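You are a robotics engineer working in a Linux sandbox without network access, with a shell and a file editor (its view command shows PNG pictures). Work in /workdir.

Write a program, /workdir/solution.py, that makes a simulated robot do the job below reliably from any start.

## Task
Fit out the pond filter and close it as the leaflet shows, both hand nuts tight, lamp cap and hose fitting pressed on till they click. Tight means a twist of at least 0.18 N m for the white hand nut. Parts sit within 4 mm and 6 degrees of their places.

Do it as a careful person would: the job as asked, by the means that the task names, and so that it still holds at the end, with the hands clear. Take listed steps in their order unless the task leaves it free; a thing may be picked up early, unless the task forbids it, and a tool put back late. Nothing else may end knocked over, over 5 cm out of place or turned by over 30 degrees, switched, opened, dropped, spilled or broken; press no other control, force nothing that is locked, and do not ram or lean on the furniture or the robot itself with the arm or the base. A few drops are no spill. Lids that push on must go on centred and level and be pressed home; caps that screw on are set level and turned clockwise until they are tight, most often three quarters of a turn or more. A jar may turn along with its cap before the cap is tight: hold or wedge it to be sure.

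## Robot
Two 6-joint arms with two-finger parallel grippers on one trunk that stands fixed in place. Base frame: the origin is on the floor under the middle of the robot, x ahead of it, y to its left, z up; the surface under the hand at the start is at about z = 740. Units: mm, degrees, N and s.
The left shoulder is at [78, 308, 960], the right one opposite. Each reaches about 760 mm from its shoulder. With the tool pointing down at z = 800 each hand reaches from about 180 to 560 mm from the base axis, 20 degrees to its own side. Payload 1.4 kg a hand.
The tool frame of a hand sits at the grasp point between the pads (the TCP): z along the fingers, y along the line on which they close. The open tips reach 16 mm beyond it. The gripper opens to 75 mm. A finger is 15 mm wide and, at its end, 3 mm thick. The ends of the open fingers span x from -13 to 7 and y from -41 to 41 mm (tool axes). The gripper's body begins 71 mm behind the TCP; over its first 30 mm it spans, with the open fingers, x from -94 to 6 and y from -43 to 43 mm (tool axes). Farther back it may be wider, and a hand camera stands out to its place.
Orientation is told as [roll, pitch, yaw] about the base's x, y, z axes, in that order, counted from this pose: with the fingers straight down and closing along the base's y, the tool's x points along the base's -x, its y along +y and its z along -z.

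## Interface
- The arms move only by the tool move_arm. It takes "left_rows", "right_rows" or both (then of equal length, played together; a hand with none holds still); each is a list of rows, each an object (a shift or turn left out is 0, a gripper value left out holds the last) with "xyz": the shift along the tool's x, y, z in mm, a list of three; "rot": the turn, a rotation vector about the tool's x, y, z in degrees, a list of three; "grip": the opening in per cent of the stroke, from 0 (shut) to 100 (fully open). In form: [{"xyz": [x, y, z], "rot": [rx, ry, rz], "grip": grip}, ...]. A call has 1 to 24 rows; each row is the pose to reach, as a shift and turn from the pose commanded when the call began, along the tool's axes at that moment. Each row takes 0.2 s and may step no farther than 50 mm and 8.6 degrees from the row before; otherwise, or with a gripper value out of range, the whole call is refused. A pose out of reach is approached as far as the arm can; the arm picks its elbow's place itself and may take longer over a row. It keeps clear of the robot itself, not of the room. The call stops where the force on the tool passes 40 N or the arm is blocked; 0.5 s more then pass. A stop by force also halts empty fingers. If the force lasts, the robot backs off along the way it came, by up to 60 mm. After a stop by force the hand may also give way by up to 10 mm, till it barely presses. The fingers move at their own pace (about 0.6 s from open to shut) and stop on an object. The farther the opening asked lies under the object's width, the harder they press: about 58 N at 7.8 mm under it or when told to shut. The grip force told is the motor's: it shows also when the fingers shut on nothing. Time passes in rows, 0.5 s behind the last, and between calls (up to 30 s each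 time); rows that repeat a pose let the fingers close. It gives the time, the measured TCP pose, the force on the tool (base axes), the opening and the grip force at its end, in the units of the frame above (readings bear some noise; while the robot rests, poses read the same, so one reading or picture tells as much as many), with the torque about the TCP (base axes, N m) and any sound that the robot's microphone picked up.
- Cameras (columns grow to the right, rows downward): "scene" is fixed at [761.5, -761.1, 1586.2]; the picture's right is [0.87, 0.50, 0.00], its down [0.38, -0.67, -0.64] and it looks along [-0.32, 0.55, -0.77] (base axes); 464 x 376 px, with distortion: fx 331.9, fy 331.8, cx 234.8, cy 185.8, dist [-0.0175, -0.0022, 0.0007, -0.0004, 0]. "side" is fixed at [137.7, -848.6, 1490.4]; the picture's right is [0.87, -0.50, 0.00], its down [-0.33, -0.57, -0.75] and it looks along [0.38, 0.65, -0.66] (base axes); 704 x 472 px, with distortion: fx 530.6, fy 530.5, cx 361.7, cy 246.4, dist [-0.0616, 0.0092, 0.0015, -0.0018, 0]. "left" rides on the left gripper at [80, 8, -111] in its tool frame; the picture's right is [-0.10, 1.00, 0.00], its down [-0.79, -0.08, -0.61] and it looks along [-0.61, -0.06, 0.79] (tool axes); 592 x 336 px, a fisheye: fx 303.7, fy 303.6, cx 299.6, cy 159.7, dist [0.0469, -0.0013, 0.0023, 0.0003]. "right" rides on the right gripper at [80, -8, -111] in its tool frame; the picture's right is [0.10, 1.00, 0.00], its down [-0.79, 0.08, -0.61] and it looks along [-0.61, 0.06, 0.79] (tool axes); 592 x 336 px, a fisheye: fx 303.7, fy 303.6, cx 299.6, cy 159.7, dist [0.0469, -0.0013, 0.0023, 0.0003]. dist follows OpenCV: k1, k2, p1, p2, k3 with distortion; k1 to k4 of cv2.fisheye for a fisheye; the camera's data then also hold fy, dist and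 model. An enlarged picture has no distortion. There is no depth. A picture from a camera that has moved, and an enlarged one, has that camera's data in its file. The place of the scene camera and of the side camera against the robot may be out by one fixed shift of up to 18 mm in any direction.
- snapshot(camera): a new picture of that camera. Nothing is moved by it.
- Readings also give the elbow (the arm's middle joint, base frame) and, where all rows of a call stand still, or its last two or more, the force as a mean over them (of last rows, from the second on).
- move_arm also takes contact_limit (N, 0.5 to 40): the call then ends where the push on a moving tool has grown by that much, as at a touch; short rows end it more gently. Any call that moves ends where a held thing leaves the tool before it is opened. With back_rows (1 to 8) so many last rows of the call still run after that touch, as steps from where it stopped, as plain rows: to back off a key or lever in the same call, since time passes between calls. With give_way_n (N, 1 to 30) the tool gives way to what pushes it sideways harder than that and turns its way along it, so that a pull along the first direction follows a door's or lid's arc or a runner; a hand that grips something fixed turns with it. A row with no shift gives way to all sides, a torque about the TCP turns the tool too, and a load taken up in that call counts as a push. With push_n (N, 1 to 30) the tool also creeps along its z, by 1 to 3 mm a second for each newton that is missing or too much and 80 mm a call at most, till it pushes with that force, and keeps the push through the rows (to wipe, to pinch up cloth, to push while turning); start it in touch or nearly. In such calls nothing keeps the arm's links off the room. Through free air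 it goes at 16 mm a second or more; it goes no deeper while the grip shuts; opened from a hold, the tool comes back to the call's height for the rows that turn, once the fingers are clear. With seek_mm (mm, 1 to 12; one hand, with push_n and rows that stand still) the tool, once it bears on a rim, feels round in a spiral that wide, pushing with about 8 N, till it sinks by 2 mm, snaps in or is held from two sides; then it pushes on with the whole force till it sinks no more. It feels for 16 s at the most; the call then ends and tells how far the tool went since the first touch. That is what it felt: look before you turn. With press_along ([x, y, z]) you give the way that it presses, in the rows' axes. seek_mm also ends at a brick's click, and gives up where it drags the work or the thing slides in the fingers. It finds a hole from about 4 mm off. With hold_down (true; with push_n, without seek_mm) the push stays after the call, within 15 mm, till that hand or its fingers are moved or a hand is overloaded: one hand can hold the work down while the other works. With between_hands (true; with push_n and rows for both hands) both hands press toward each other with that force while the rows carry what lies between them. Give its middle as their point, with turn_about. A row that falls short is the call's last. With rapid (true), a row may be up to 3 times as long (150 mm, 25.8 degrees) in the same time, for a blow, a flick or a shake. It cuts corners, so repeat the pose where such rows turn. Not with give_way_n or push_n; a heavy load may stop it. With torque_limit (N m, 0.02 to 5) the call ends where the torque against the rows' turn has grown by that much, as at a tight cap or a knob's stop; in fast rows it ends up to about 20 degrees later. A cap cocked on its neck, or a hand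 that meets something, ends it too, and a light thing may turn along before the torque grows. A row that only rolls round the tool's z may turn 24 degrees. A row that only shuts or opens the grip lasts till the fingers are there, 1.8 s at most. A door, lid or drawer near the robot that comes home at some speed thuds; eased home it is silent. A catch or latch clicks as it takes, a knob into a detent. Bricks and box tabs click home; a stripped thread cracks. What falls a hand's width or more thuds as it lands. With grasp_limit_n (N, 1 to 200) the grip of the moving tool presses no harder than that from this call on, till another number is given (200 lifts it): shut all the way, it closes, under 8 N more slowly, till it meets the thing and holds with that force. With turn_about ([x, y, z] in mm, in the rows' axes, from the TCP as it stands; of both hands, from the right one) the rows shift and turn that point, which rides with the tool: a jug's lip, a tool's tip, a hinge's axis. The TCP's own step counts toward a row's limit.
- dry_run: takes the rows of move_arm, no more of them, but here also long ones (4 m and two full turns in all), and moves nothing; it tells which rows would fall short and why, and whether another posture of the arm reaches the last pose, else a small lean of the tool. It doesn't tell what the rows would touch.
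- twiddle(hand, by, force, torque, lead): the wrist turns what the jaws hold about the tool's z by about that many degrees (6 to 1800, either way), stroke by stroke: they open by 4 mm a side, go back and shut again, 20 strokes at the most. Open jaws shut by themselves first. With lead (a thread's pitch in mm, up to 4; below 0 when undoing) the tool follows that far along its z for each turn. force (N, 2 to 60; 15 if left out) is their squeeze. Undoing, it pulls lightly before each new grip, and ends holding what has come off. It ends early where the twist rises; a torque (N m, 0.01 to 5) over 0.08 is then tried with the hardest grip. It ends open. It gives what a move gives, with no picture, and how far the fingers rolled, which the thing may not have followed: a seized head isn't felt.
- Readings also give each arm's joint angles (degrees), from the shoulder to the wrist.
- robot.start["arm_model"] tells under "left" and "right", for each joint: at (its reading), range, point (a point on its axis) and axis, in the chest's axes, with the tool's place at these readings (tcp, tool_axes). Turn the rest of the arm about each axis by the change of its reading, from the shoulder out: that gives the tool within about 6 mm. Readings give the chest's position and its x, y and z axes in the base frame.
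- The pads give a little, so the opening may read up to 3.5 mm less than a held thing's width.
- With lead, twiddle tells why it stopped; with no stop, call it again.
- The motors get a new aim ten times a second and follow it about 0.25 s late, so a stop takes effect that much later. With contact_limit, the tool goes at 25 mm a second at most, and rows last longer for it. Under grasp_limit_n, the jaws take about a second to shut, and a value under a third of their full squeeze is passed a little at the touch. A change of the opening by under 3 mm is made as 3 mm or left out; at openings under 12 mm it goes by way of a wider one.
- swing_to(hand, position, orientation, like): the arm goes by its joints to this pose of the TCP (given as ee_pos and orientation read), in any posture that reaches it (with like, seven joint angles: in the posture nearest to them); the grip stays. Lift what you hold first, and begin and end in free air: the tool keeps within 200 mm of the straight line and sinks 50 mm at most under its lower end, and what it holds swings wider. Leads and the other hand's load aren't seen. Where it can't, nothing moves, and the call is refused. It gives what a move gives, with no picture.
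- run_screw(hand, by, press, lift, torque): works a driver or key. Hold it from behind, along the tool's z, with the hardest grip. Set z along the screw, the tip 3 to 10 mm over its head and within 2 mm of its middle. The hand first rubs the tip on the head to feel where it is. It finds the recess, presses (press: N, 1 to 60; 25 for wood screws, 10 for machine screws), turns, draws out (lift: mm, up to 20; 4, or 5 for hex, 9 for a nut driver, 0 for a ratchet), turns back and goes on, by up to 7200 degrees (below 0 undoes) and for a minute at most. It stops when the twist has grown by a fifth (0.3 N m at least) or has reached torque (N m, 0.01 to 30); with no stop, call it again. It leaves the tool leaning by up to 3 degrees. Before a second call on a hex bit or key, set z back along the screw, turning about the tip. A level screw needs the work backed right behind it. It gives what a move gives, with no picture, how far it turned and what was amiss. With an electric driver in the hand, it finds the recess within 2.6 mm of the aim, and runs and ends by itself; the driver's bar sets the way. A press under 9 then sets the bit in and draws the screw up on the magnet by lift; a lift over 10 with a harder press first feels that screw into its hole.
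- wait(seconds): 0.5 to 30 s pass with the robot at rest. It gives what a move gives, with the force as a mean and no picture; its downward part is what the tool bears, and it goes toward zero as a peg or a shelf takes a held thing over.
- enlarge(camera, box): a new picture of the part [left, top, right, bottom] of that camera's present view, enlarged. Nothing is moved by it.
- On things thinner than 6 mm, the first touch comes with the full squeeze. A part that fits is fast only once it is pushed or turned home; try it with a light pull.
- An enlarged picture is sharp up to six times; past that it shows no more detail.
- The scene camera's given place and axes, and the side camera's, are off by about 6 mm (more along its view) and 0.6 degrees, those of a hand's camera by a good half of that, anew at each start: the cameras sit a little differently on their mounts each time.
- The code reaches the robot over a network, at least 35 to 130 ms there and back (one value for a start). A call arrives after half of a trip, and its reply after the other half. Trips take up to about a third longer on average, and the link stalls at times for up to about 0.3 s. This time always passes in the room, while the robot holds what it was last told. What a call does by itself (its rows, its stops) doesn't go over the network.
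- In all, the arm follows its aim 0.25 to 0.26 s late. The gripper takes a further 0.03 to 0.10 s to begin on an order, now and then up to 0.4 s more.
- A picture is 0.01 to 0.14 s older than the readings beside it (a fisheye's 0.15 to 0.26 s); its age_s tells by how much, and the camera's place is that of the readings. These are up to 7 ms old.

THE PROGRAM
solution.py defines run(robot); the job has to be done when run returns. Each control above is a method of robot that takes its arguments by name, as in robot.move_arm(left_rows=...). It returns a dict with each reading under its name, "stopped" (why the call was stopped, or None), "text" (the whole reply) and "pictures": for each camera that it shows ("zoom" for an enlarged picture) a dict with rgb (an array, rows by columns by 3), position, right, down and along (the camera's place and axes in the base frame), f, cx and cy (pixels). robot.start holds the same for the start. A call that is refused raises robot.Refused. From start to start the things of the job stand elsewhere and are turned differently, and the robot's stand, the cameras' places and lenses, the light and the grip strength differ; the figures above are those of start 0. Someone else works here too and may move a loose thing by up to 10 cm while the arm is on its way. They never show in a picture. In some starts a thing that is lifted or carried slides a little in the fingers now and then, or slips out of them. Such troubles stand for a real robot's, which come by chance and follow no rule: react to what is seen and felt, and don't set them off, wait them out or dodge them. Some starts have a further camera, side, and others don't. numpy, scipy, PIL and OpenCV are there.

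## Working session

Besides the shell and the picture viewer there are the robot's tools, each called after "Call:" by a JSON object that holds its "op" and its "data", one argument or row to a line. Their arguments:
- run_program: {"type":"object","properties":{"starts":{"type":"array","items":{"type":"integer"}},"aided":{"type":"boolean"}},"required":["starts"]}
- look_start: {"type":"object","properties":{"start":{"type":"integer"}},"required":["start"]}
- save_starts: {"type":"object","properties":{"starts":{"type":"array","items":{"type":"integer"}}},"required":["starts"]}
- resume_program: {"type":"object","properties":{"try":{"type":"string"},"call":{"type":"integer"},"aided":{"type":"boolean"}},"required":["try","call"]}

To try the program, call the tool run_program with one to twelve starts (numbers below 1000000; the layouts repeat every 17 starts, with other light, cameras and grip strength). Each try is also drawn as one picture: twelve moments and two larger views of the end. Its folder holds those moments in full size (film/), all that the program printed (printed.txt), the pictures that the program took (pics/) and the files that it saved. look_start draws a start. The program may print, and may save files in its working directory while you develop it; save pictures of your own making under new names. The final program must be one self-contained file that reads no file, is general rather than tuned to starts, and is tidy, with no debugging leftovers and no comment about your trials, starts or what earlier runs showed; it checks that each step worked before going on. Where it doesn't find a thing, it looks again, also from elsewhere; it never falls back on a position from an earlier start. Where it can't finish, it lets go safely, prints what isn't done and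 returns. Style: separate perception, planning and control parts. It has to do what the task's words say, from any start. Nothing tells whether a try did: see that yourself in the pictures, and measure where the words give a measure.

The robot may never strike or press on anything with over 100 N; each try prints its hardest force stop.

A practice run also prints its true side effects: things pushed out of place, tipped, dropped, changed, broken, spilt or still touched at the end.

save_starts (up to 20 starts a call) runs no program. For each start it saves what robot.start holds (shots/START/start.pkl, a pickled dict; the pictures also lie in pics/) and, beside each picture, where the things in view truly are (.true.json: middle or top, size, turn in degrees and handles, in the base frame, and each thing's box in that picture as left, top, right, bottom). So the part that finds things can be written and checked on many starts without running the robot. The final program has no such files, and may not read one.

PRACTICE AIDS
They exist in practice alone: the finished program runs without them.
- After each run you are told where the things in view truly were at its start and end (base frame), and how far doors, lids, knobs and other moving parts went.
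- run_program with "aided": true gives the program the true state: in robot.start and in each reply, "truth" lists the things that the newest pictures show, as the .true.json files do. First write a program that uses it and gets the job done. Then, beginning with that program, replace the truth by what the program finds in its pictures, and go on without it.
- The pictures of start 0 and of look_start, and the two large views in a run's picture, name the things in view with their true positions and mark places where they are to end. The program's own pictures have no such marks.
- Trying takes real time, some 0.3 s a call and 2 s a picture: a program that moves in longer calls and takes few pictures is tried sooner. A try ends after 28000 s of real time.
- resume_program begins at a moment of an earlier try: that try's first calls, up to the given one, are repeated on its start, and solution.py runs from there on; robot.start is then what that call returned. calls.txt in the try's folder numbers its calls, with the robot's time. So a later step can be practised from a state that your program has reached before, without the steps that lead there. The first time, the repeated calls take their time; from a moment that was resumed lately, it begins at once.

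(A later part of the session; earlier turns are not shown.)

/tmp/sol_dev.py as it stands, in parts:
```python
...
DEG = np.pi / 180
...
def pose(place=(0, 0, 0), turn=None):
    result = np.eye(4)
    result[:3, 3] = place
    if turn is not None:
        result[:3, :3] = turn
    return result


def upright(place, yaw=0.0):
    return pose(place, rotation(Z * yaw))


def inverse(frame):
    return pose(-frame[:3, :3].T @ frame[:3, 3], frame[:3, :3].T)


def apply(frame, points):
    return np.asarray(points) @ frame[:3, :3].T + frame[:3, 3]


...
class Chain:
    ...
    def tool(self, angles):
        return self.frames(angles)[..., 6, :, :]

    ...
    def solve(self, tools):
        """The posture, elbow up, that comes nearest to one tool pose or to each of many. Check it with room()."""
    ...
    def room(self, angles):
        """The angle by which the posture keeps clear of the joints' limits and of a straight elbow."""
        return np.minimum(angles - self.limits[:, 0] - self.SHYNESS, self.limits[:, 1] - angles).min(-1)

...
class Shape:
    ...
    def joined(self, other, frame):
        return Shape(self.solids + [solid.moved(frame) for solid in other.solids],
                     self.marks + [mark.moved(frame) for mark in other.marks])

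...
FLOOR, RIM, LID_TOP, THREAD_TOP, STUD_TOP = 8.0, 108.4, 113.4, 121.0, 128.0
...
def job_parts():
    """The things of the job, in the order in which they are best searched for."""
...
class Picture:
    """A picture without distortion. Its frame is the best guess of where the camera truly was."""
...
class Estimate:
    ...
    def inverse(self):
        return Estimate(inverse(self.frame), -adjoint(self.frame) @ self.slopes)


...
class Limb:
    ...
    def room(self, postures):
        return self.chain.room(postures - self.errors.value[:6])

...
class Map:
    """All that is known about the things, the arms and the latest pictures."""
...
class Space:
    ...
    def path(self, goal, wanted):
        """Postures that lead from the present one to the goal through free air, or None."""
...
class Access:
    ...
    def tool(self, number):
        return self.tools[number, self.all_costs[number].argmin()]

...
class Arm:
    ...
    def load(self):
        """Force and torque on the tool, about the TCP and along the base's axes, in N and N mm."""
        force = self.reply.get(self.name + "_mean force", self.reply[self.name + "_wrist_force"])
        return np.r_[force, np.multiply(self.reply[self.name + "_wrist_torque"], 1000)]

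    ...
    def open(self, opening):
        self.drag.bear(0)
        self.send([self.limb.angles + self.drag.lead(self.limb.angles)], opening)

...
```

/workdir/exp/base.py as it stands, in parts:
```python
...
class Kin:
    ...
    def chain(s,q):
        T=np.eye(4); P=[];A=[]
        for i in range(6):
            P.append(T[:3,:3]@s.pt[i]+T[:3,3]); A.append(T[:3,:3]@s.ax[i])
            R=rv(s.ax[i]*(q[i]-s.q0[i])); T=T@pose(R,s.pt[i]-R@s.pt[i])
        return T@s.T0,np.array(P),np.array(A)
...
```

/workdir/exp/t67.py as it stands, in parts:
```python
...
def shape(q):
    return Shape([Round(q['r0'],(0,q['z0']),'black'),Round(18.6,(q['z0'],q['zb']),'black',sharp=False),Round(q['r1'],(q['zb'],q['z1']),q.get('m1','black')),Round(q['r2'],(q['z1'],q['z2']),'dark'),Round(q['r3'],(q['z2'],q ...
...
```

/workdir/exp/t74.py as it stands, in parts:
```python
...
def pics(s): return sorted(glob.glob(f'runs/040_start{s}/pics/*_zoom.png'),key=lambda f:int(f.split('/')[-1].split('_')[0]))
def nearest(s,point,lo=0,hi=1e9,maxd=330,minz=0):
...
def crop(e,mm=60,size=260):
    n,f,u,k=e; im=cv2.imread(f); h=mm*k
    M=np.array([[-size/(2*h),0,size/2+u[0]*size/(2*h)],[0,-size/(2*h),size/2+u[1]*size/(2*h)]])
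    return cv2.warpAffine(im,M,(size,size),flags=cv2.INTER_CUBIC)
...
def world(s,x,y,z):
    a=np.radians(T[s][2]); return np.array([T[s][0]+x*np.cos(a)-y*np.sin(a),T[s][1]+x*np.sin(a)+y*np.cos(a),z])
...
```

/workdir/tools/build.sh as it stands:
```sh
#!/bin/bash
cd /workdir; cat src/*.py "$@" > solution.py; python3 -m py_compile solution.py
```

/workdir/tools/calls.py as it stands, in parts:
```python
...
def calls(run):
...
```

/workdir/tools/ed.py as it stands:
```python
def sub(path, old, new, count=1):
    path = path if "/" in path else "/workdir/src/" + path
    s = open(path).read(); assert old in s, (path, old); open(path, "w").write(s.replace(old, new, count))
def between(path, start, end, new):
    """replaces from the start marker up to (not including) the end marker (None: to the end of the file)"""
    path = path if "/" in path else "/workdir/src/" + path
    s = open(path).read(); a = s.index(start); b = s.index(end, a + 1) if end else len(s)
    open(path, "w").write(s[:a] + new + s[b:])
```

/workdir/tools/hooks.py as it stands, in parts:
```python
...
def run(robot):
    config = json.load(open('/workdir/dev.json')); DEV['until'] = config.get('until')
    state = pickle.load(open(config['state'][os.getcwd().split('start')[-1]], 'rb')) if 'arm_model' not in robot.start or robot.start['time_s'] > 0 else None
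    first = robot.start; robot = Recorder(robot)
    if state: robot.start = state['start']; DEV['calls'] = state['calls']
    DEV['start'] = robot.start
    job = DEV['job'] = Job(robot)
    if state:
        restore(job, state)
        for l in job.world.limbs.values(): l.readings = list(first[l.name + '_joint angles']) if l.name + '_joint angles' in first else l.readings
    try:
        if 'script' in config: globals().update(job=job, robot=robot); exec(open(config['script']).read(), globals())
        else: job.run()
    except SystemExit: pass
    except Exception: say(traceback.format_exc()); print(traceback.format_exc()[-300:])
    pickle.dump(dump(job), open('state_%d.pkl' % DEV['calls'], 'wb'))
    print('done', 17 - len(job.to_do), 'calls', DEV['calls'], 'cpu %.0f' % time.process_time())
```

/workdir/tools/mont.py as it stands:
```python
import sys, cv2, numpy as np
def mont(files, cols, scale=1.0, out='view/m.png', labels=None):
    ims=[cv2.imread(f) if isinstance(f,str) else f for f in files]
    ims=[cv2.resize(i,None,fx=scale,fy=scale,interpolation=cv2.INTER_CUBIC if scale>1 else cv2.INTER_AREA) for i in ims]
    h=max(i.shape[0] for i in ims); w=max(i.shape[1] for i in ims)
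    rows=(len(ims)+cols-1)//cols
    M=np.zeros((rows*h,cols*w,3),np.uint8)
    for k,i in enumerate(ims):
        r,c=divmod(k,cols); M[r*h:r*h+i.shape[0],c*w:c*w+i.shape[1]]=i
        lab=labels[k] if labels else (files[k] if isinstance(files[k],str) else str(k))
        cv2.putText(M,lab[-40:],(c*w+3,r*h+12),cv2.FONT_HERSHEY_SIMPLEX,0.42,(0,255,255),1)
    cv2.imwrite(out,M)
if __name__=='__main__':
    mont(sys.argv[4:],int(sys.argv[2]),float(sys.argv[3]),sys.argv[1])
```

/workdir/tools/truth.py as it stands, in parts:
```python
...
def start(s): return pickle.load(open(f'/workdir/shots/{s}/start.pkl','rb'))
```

View /workdir/view/m.png

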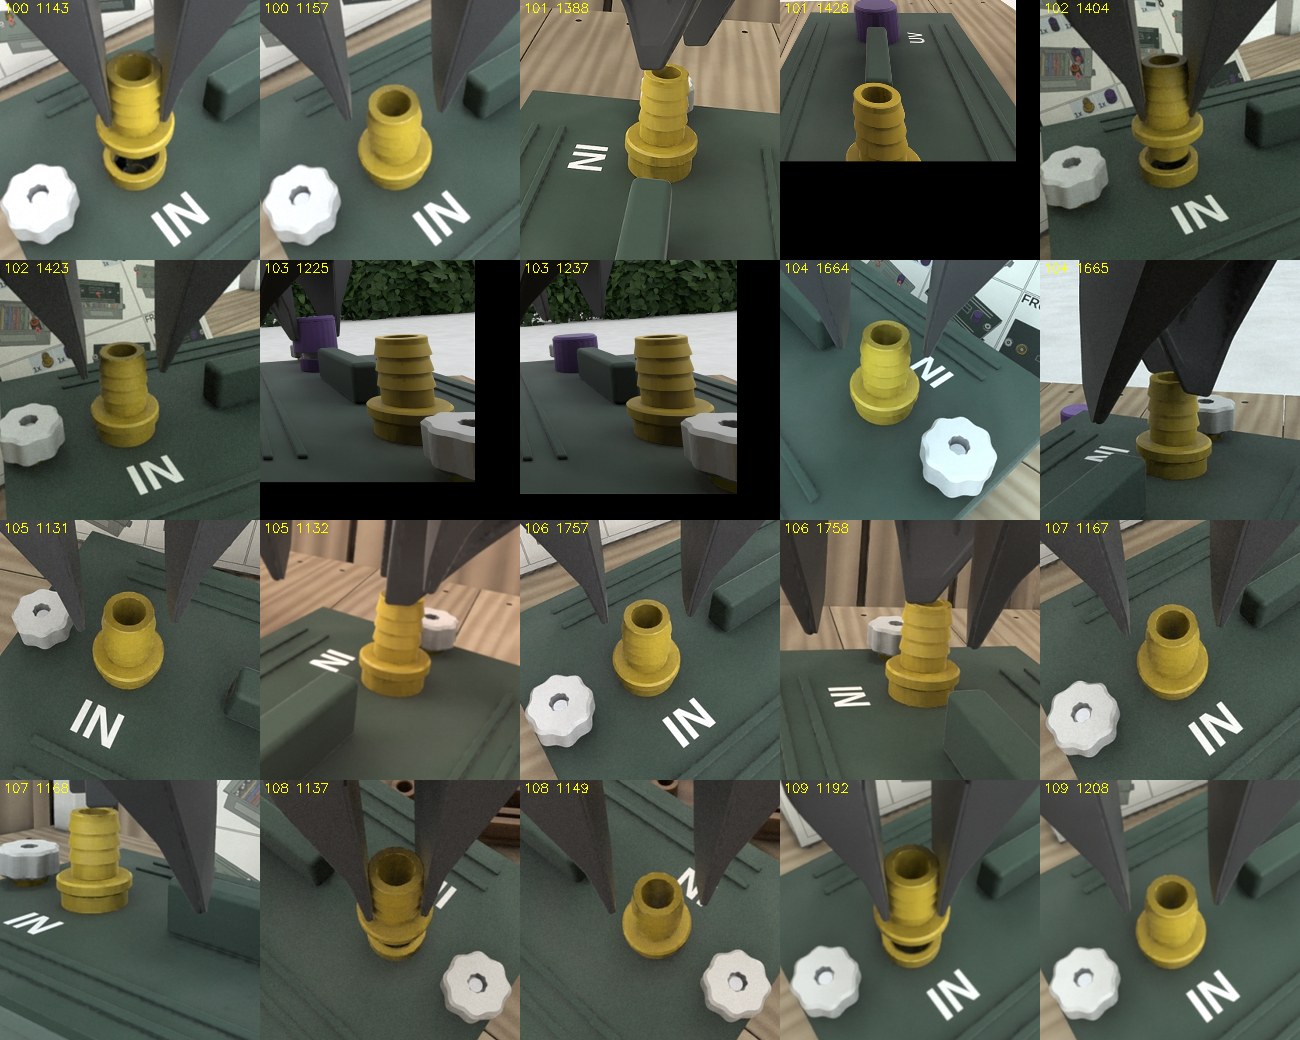

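View /workdir/view/n.png

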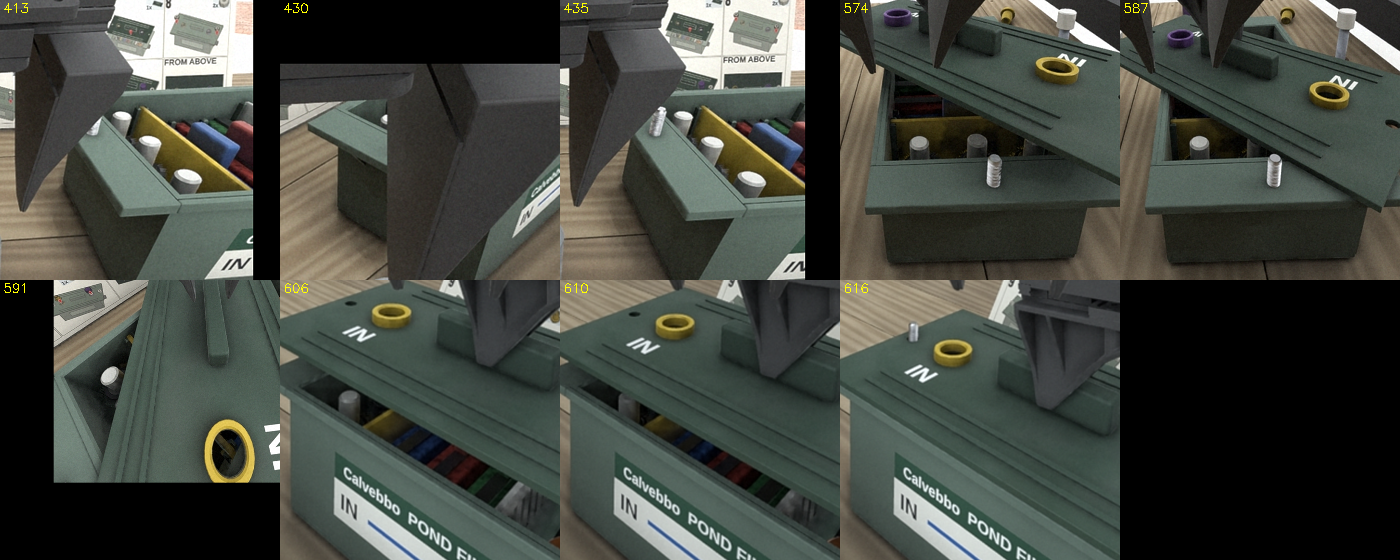

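```bash
cd /workdir; cat > exp/t75.py <<'EOF'
import sys; sys.path[:0]=['exp','tools']
from t74 import *
s=int(sys.argv[1]); x=float(sys.argv[2])
E=nearest(s,world(s,x,0,865),int(sys.argv[3]),int(sys.argv[4]),200); print([e[0] for e in E]); E=E[::max(1,-(-len(E)//48))]
mont([crop(e,30,170) for e in E],8,1,'view/m.png',[str(e[0]) for e in E])
EOF
python3 exp/t75.py 106 -142 700 1800
```

```text
[704, 713, 718, 732, 737, 742, 743, 745, 748, 759, 767, 792, 799, 823, 830, 856, 864, 891, 898, 922, 930, 956, 968, 975, 1002, 1009, 1036, 1043, 1066, 1074, 1101, 1108, 1133, 1140, 1164, 1170, 1194, 1201, 1228, 1238, 1245, 1269, 1276, 1301, 1310, 1325, 1326, 1328, 1331, 1335, 1342, 1365, 1372, 1395, 1405, 1410, 1416, 1421, 1427, 1434, 1439, 1444, 1450, 1456, 1474, 1735, 1739, 1757]
```

View /workdir/view/m.png

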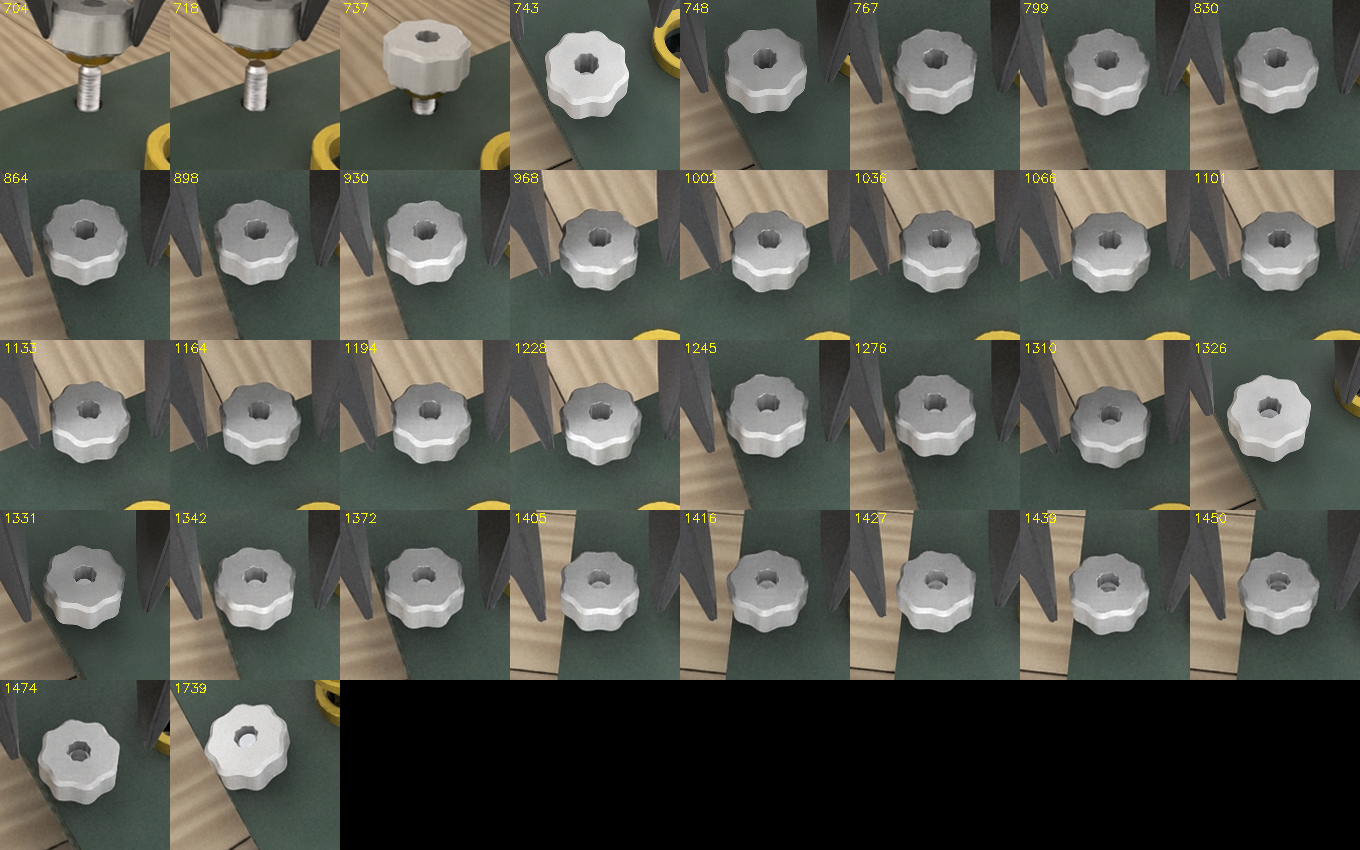

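```bash
cd /workdir; cat > exp/t76.py <<'EOF'
import sys,re
# runs of short move_arm calls (the twist's steps take the same short time each)
for s in range(100,110):
    L=[l.split() for l in open(f'runs/040_start{s}/calls.txt') if re.match(r'\d+ ',l)]
    t=[float(l[1]) for l in L]; k=[l[3] for l in L]; out=[]; n=0
    for i in range(1,len(L)):
        if k[i]=='move_arm' and 1.25<t[i]-t[i-1]<1.75: n+=1
        else:
            if n>=4: out.append(f'{L[i][0]}:{n}')
            n=0
    print(s,' '.join(out))
EOF
python3 exp/t76.py; sed -n 1385,1410p runs/040_start106/calls.txt | tr '\n' ';'
cat > exp/t77.py <<'EOF'
import sys; sys.path[:0]=['exp','tools']
from t74 import *
s,lo,hi=map(int,sys.argv[1:4]); F=[f for f in pics(s) if lo<=int(f.split('/')[-1].split('_')[0])<=hi]
F=F[::max(1,-(-len(F)//35))]
mont([cv2.resize(cv2.imread(f)[::-1,::-1],(200,200),interpolation=cv2.INTER_AREA) for f in F],7,1,sys.argv[4] if len(sys.argv)>4 else 'view/m.png',[f.split('/')[-1][:-9] for f in F])
EOF
python3 exp/t77.py 107 618 720
```

```text
100 96:8 486:5 688:18 1044:4 1088:4 1104:4
101 277:5 383:5 392:4 414:6 444:7 573:6 634:4 801:5 834:4 850:7 875:17 932:7 981:4 988:6 1142:6 1203:6 1291:5 1305:5 1314:4 1354:5
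102 59:7 412:8 430:5 443:7 453:4 463:4 516:7 1020:14 1190:4 1219:5 1237:5 1333:6 1342:6 1349:5
103 52:7 260:5 353:4 411:4 753:9 964:4 1024:7 1127:4
104 73:7 80:5 483:4 545:4 708:6 842:5 871:9 898:4 961:5 1157:5 1195:4 1225:7 1453:7 1462:4 1648:4
105 53:7 65:7 283:7 381:7 436:4 456:4 742:18 813:11 1023:7 1098:4
106 316:5 382:4 447:4 649:5 656:4 673:7 701:7 731:17 762:17 794:17 828:17 859:17 892:17 937:17 970:17 1000:18 1034:17 1066:17 1096:18 1126:17 1159:17 1200:17 1231:17 1294:18 1324:18 1401:9 1453:4 1597:9 1680:4 1702:7 1728:4
107 55:4 99:5 110:4 267:8 423:4 532:4 803:7 820:4 992:7 1032:7
108 100:8 449:4 577:4 596:6 803:4 923:6 939:7 1001:7 1078:4
109 47:4 53:5 63:4 389:4 499:6 608:5 792:5 891:17 930:17 1036:7 1137:4 1176:4
1385 2421.6 s swing_to;1386 2423.6 s move_arm;1387 2423.7 s enlarge;1388 2425.6 s move_arm;1389 2427.2 s move_arm;1390 2428.8 s move_arm;1391 2429.8 s move_arm;1392 2431.2 s move_arm;1393 2432.6 s move_arm;1394 2434.0 s move_arm;1395 2435.4 s move_arm;1396 2436.8 s move_arm;1397 2438.2 s move_arm;1398 2439.6 s move_arm;1399 2441.0 s move_arm;1400 2442.4 s move_arm;1401 2443.3 s move_arm;1402 2444.3 s move_arm;1403 2445.6 s move_arm;1404 2447.6 s move_arm;1405 2447.7 s enlarge;1406 2452.4 s move_arm;1407 2452.5 s enlarge;1408 2452.7 s enlarge;1409 2454.7 s move_arm;1410 2454.8 s enlarge;
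```

View /workdir/view/m.png

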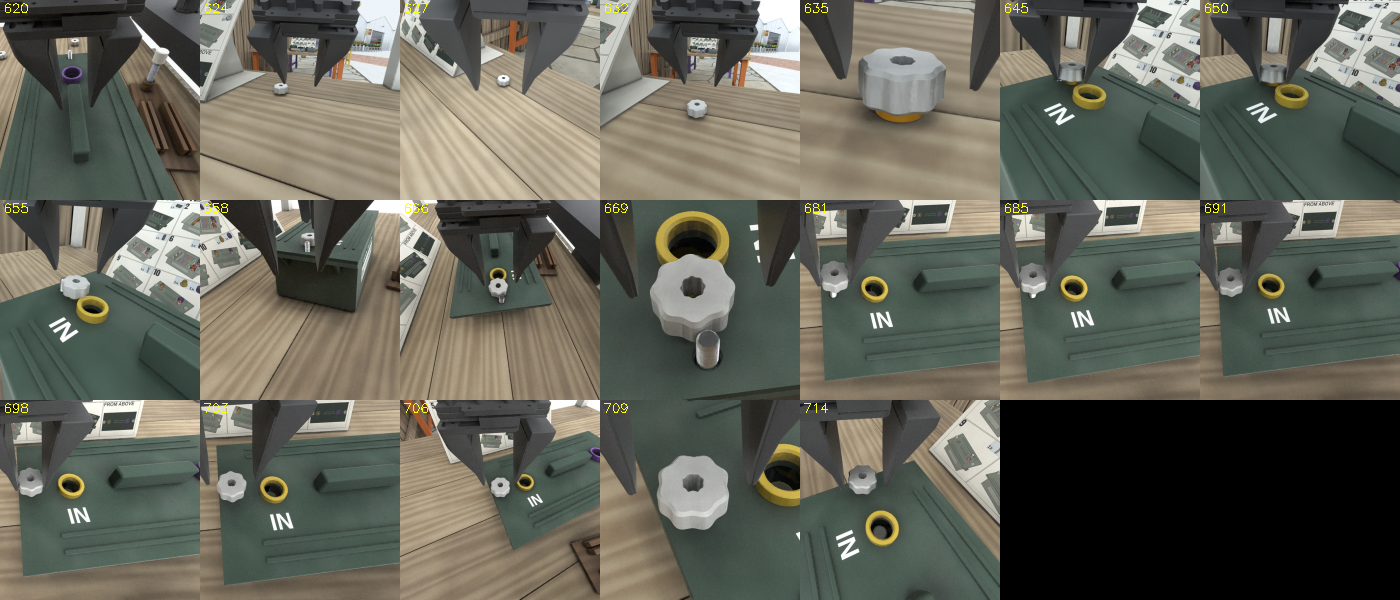

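```bash
cd /workdir; cat > exp/t78.py <<'EOF'
import sys; sys.path[:0]=['exp','tools']
from t74 import *
s,lo,hi=map(int,sys.argv[1:4]); F=[f for f in pics(s) if lo<=int(f.split('/')[-1].split('_')[0])<=hi]
mont([cv2.resize(cv2.imread(f)[::-1,::-1],(340,340),interpolation=cv2.INTER_AREA) for f in F],4,1,sys.argv[4],[f.split('/')[-1][:-9] for f in F])
EOF
python3 exp/t78.py 107 640 658 view/m.png; python3 exp/t77.py 100 1020 1140 view/n.png; python3 exp/t77.py 106 505 660 view/o.png
```

```text
(no output)
```

View /workdir/view/m.png

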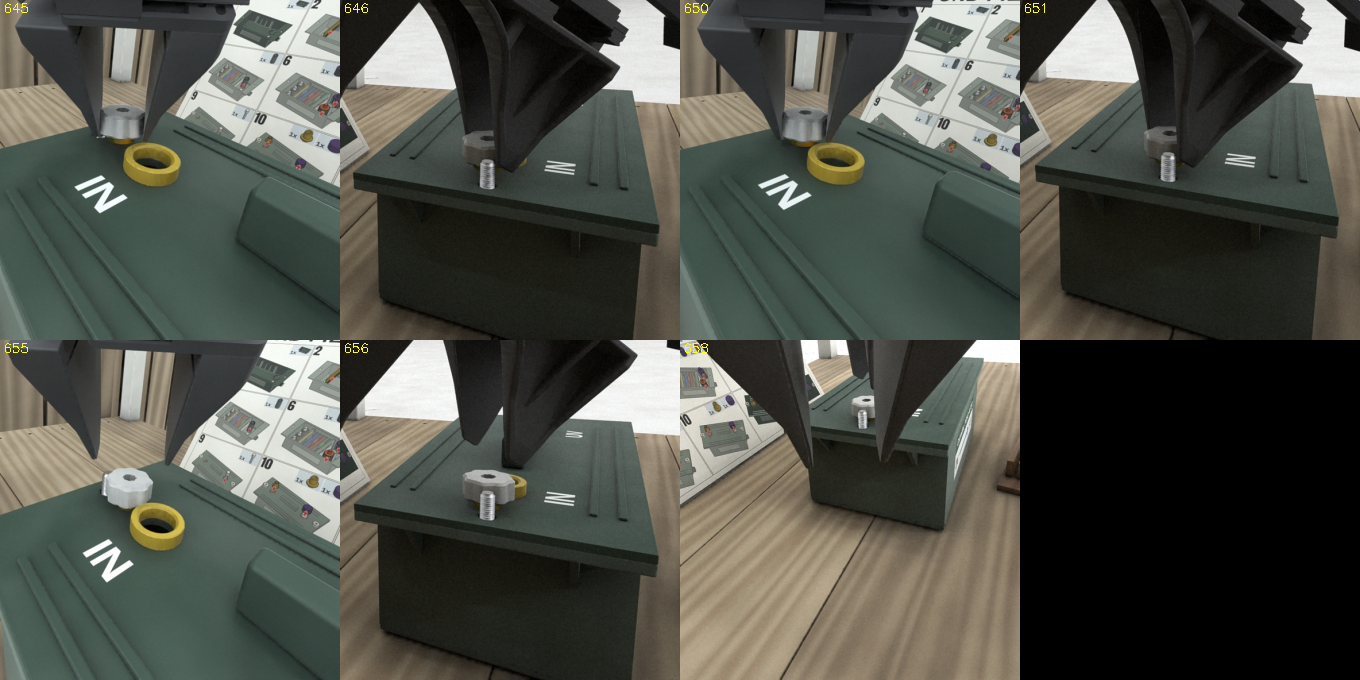

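View /workdir/view/n.png

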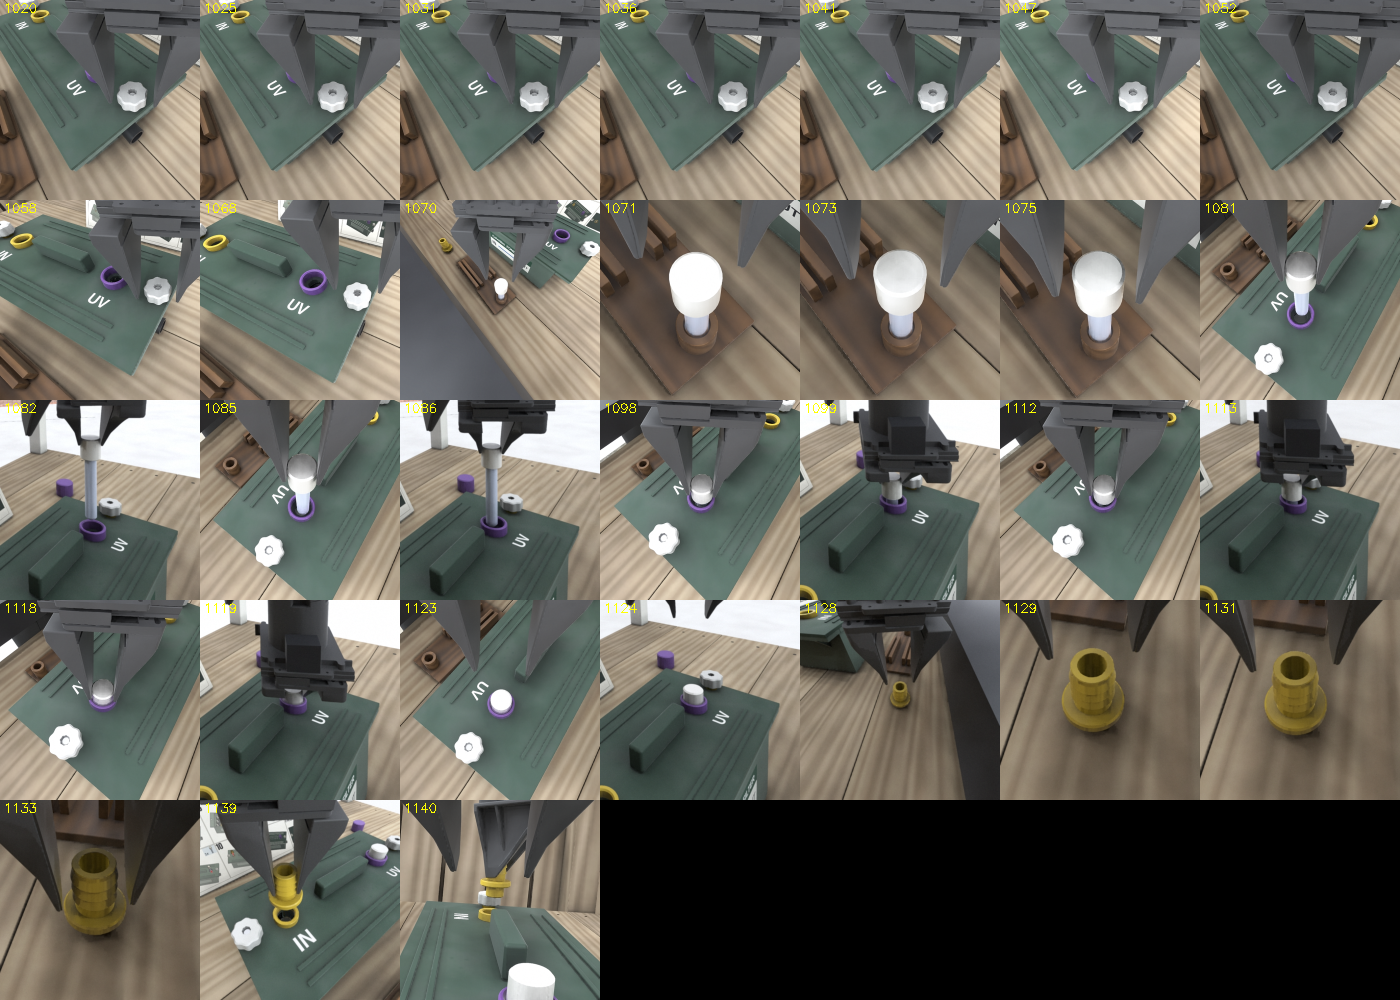

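View /workdir/view/o.png

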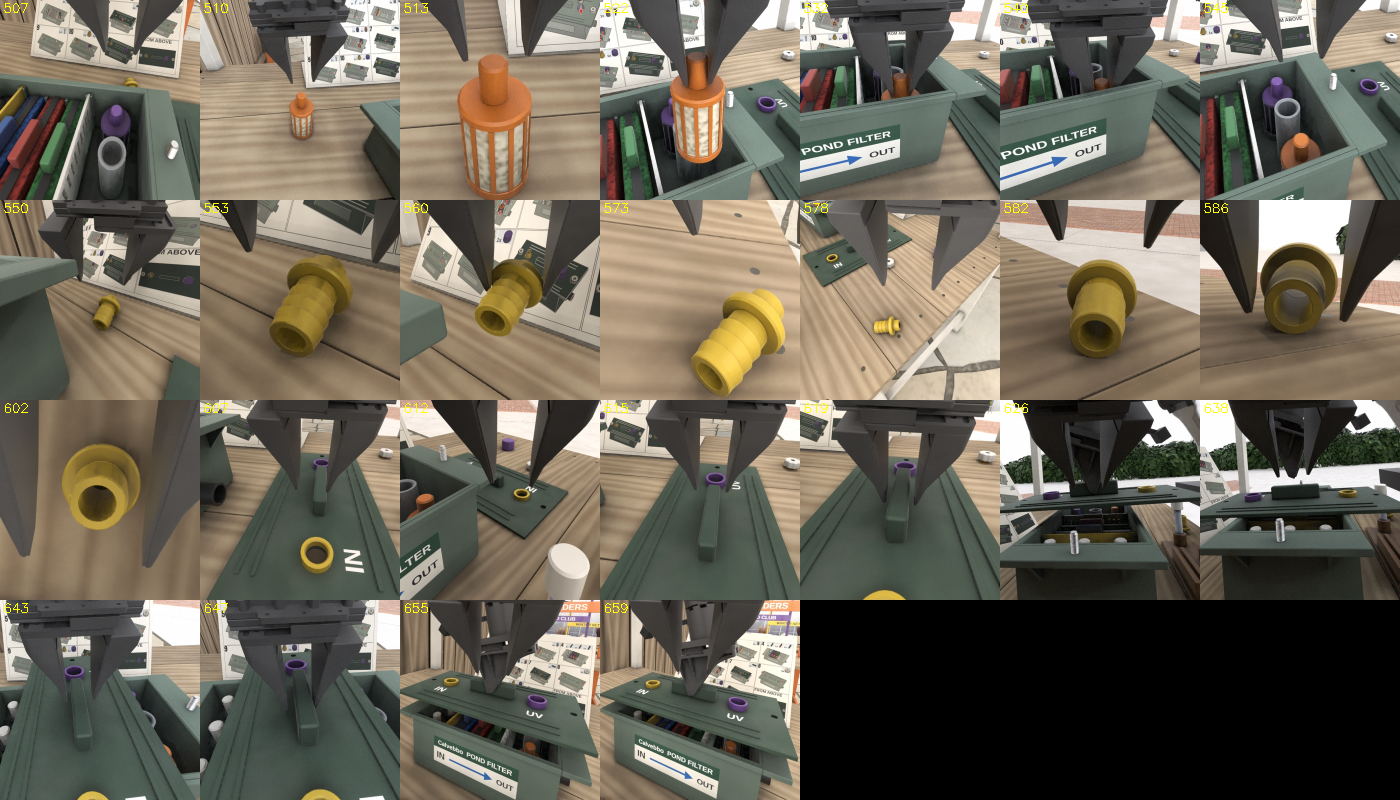

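```bash
cd /workdir; cat > exp/t79.py <<'EOF'
import sys; sys.path[:0]=['/workdir/tools','/workdir/exp']
from replay import *
run='runs/040_start107'
def pic(n):
    j=json.load(open(f'{run}/pics/{n:03d}_zoom.json')); j['rgb']=cv2.imread(f'{run}/pics/{n:03d}_zoom.png')[:,:,::-1].copy(); return Picture(j)
st=pickle.load(open(glob.glob('shots/0/start.pkl')[0],'rb')); W=Map(st,job_parts())
tank=upright((420,50,740),-91*DEG); shape=W.things['tank'].shape.joined(W.things['lid'].shape,pose(Z*RIM))
for n,arm in ((620,'right'),(624,'right'),(632,'right'),(635,'right'),(637,'right'),(645,'right'),(646,'left'),(650,'right'),(655,'right'),(658,'left'),(666,'left'),(681,'left'),(685,'left'),(691,'left')):
    try: p=pic(n)
    except Exception as e: print(n,'none'); continue
    l=W.limbs[arm]; tool=p.told@inverse(l.mount.value); q=l.chain.solve(tool)
    print(n,arm,'told tcp',tool[:3,3].round(1),'lean %.0f'%np.degrees(np.arccos(-tool[2,2])),'q',(q/DEG).round(),'bend %.0f'%((q[2]+np.angle(l.chain.upper/l.chain.fore))/DEG),'room %.0f'%(l.chain.room(q)/DEG))
print(apply(tank,(-142,0,THREAD_TOP+24+15.5)))
EOF
python3 exp/t79.py; awk '$1>=570 && $1<=600' runs/040_start107/calls.txt | tr '\n' ';'; ls runs/040_start107/pics/6[345]*png | tr '\n' ' '
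```

```text
620 right told tcp [422.2  48.5 907.4] lean 8 q [ 43.  56. -53.  92.  -6. 147.] bend 23 room -29
624 right told tcp [ 636.  -294.5  818.6] lean 43 q [ -1.  49. -10.   9.   6.  -7.] bend 66 room 51
632 right told tcp [ 693.3 -242.9  820.4] lean 43 q [  5.  64. -38.  21.   2.  -2.] bend 38 room 23
635 right told tcp [ 691.5 -242.8  783.1] lean 42 q [  5.  68. -39.  19.   2.  -3.] bend 38 room 23
637 none
645 right told tcp [407.5 186.3 892.7] lean 38 q [ 56.  55. -41.  39.  -8.   9.] bend 36 room 21
646 left told tcp [448.4 384.7 947.5] lean 42 q [ 23.  18.   5.  54. -40.  73.] bend 81 room 34
650 right told tcp [407.3 184.3 890.2] lean 39 q [ 56.  52. -34.  34.  -8.   9.] bend 42 room 27
655 right told tcp [407.4 184.9 916.5] lean 40 q [ 56.  52. -39.  39.  -8.   9.] bend 37 room 22
658 left told tcp [360.6 360.9 931.2] lean 31 q [ 20.   4.  22.  59. -30.  82.] bend 98 room 29
666 left told tcp [423.7 172.7 905.8] lean 1 q [-25.  29.  -5.  66.  -0.  69.] bend 71 room 22
681 left told tcp [418.7 190.6 904.3] lean 0 q [-15.  34. -12.  68.  -0. -13.] bend 64 room 20
685 left told tcp [420.6 191.5 897.4] lean 1 q [-15.  34. -11.  66.  -1. -11.] bend 66 room 22
691 left told tcp [418.9 191.9 886. ] lean 1 q [-15.  34.  -8.  63.  -0. -12.] bend 68 room 25
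[422.48 191.98 900.5 ]
570 1024.5 s enlarge;571 1032.3 s move_arm;572 1033.8 s move_arm;573 1033.9 s enlarge;574 1034.1 s enlarge;575 1038.1 s move_arm;576 1038.2 s enlarge;577 1043.3 s move_arm;578 1043.5 s enlarge;579 1049.2 s move_arm;580 1049.3 s enlarge;581 1049.5 s enlarge;582 1051.7 s move_arm;583 1051.8 s enlarge;584 1053.9 s move_arm;585 1055.9 s move_arm;586 1056.1 s enlarge;587 1057.5 s move_arm;588 1059.8 s move_arm;589 1064.5 s move_arm;590 1070.4 s move_arm;591 1071.9 s move_arm;592 1075.8 s move_arm;593 1075.9 s enlarge;594 1076.5 s enlarge;595 1079.8 s move_arm;596 1081.5 s move_arm;597 1082.5 s move_arm;598 1082.6 s enlarge;599 1083.1 s enlarge;600 1084.6 s move_arm;runs/040_start107/pics/630_zoom.png runs/040_start107/pics/632_zoom.png runs/040_start107/pics/633_zoom.png runs/040_start107/pics/635_zoom.png runs/040_start107/pics/638_zoom.png runs/040_start107/pics/645_zoom.png runs/040_start107/pics/646_zoom.png runs/040_start107/pics/650_zoom.png runs/040_start107/pics/651_zoom.png runs/040_start107/pics/655_zoom.png runs/040_start107/pics/656_zoom.png runs/040_start107/pics/658_zoom.png 
```

```bash
cd /workdir; python3 - <<'EOF'
import sys; sys.path[:0]=['tools']
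from ed import *
sub('/workdir/tools/hooks.py',"DEV['until'] = config.get('until')","DEV['until'] = config.get('until', {}).get(os.getcwd().split('start')[-1])")
EOF
echo '{"until": {"104": "lamp", "106": "nut 2", "107": "nut 2"}}' > dev.json; tools/build.sh tools/hooks.py
```

```text
(no output)
```

Call:
{"op": "run_program", "data": {
  "starts": [104,106,107]
}}

```text
start 104: the program ran to its end; ended at 2214 s after 1091 calls; force stops 0; side effects: none; picture: runs/041_start104/film.png
truly, at the start (base frame, mm): filter tank middle [533.0, 47.0, 804.0], turned 79.0 degrees; yellow divider middle [337.0, 151.0, 792.0], turned -14.0 degrees; white divider middle [380.0, 140.0, 792.0], turned -14.0 degrees; grey standpipe middle [339.0, 487.0, 784.0], turned 161.0 degrees; orange cartridge middle [264.0, 446.0, 786.0], turned 39.0 degrees; purple cartridge middle [350.0, 361.0, 786.0], turned -19.0 degrees; blue filter pad middle [727.0, 326.0, 787.0], turned -79.0 degrees; red filter pad middle [471.0, 269.0, 787.0], turned -85.0 degrees; green filter pad middle [500.0, 341.0, 787.0], turned -99.0 degrees; black filter brush middle [489.0, 428.0, 786.0], turned 120.0 degrees; black filter brush middle [619.0, 482.0, 786.0], turned 98.0 degrees; black filter brush middle [444.0, 515.0, 786.0], turned -38.0 degrees; green filter lid middle [446.0, -220.0, 755.0], turned 1.0 degrees; ultraviolet lamp middle [330.0, 39.0, 801.0], turned -104.0 degrees; white hand nut middle [401.0, -378.0, 749.0], turned -71.0 degrees; white hand nut middle [257.0, -421.0, 749.0], turned 68.0 degrees
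truly, at the end (base frame, mm): filter tank middle [532.0, 47.0, 804.0], turned 79.0 degrees; yellow divider middle [521.0, -15.0, 792.0], turned -101.0 degrees; white divider middle [541.0, 87.0, 792.0], turned 79.0 degrees; grey standpipe middle [548.0, 129.0, 792.0], turned 134.0 degrees; orange cartridge middle [593.0, 121.0, 794.0], turned -49.0 degrees; purple cartridge middle [504.0, 138.0, 794.0], turned -46.0 degrees; blue filter pad middle [524.0, 4.0, 795.0], turned -101.0 degrees; red filter pad middle [530.0, 35.0, 795.0], turned -101.0 degrees; green filter pad middle [537.0, 68.0, 795.0], turned -101.0 degrees; black filter brush middle [470.0, -38.0, 794.0], turned 94.0 degrees; black filter brush middle [559.0, -55.0, 794.0], turned 53.0 degrees; black filter brush middle [514.0, -46.0, 794.0], turned -96.0 degrees; green filter lid middle [532.0, 49.0, 863.0], turned 79.0 degrees; ultraviolet lamp middle [332.0, 38.0, 801.0], turned -104.0 degrees; white hand nut middle [505.0, -92.0, 862.0], turned 47.0 degrees; white hand nut middle [559.0, 187.0, 862.0], turned -45.0 degrees
Setback in tightening the nut 1: the fingers don't get to the nut 1.
done 14 calls 1091 cpu 204

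start 106: the program ran to its end; ended at 1685 s after 889 calls; force stops 0; side effects: none; picture: runs/041_start106/film.png
truly, at the start (base frame, mm): filter tank middle [458.0, 36.0, 804.0], turned -86.0 degrees; yellow divider middle [262.0, 44.0, 792.0], turned -1.0 degrees; white divider middle [306.0, 43.0, 792.0], turned -1.0 degrees; grey standpipe middle [582.0, 45.0, 784.0], turned 109.0 degrees; orange cartridge middle [568.0, 268.0, 786.0], turned 80.0 degrees; purple cartridge middle [736.0, 430.0, 786.0], turned 41.0 degrees; blue filter pad middle [298.0, 432.0, 787.0], turned 23.0 degrees; red filter pad middle [441.0, 263.0, 787.0], turned -65.0 degrees; green filter pad middle [436.0, 523.0, 787.0], turned 23.0 degrees; black filter brush middle [637.0, 378.0, 786.0], turned -2.0 degrees; black filter brush middle [258.0, 180.0, 786.0], turned 85.0 degrees; black filter brush middle [430.0, 358.0, 786.0], turned -18.0 degrees; green filter lid middle [460.0, -222.0, 755.0], turned 0.0 degrees; ultraviolet lamp middle [280.0, -67.0, 801.0], turned -91.0 degrees; white hand nut middle [474.0, -351.0, 749.0], turned -85.0 degrees; white hand nut middle [690.0, -384.0, 749.0], turned 73.0 degrees
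truly, at the end (base frame, mm): filter tank middle [459.0, 37.0, 804.0], turned -87.0 degrees; yellow divider middle [456.0, 101.0, 792.0], turned 93.0 degrees; white divider middle [462.0, -4.0, 792.0], turned -86.0 degrees; grey standpipe middle [465.0, -47.0, 792.0], turned 83.0 degrees; orange cartridge middle [419.0, -50.0, 794.0], turned -8.0 degrees; purple cartridge middle [509.0, -45.0, 794.0], turned -105.0 degrees; blue filter pad middle [457.0, 82.0, 795.0], turned -87.0 degrees; red filter pad middle [457.0, 49.0, 795.0], turned -87.0 degrees; green filter pad middle [461.0, 15.0, 795.0], turned -87.0 degrees; black filter brush middle [408.0, 129.0, 794.0], turned 1.0 degrees; black filter brush middle [498.0, 135.0, 794.0], turned 118.0 degrees; black filter brush middle [453.0, 132.0, 794.0], turned -91.0 degrees; green filter lid middle [460.0, 36.0, 863.0], turned -86.0 degrees; ultraviolet lamp middle [280.0, -67.0, 801.0], turned -91.0 degrees; white hand nut middle [474.0, -351.0, 749.0], turned -85.0 degrees; white hand nut middle [450.0, 179.0, 862.0], turned 94.0 degrees
done 13 calls 889 cpu 193

start 107: the program ran to its end; ended at 320 s after 161 calls; force stops 0; side effects: none; picture: runs/041_start107/film.png
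truly, at the start (base frame, mm): filter tank middle [420.0, 50.0, 804.0], turned -90.0 degrees; yellow divider middle [233.0, 17.0, 792.0], turned -9.0 degrees; white divider middle [277.0, 10.0, 792.0], turned -9.0 degrees; grey standpipe middle [343.0, 283.0, 784.0], turned -109.0 degrees; orange cartridge middle [526.0, 537.0, 786.0], turned -107.0 degrees; purple cartridge middle [235.0, 265.0, 786.0], turned -137.0 degrees; blue filter pad middle [499.0, 343.0, 787.0], turned -59.0 degrees; red filter pad middle [561.0, 123.0, 787.0], turned -168.0 degrees; green filter pad middle [405.0, 513.0, 787.0], turned -88.0 degrees; black filter brush middle [609.0, 432.0, 786.0], turned -51.0 degrees; black filter brush middle [236.0, 390.0, 786.0], turned 140.0 degrees; black filter brush middle [390.0, 384.0, 786.0], turned -164.0 degrees; green filter lid middle [410.0, -222.0, 755.0], turned 0.0 degrees; ultraviolet lamp middle [237.0, -95.0, 801.0], turned -99.0 degrees; white hand nut middle [392.0, -347.0, 749.0], turned -115.0 degrees; white hand nut middle [637.0, -291.0, 749.0], turned -148.0 degrees
truly, at the end (base frame, mm): filter tank middle [420.0, 50.0, 804.0], turned -90.0 degrees; yellow divider middle [421.0, 113.0, 792.0], turned 90.0 degrees; white divider middle [242.0, 132.0, 746.0], turned -99.0 degrees; grey standpipe middle [343.0, 283.0, 784.0], turned -109.0 degrees; orange cartridge middle [526.0, 537.0, 786.0], turned -107.0 degrees; purple cartridge middle [235.0, 265.0, 786.0], turned -137.0 degrees; blue filter pad middle [499.0, 343.0, 787.0], turned -59.0 degrees; red filter pad middle [561.0, 123.0, 787.0], turned -168.0 degrees; green filter pad middle [405.0, 513.0, 787.0], turned -88.0 degrees; black filter brush middle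 [609.0, 432.0, 786.0], turned -51.0 degrees; black filter brush middle [236.0, 390.0, 786.0], turned 140.0 degrees; black filter brush middle [390.0, 384.0, 786.0], turned -164.0 degrees; green filter lid middle [410.0, -222.0, 755.0], turned 0.0 degrees; ultraviolet lamp middle [237.0, -95.0, 801.0], turned -99.0 degrees; white hand nut middle [392.0, -347.0, 749.0], turned -115.0 degrees; white hand nut middle [637.0, -291.0, 749.0], turned -148.0 degrees
Setback with the white divider: the arm does not get there.
Stopped: the arm does not get there. Not done: white divider, brush 1, brush 2, brush 3, blue pad, red pad, green pad, standpipe, purple cartridge, orange cartridge, lid, nut 1, nut 2, lamp, hose fitting, lamp cap.
done 1 calls 161 cpu 58
```

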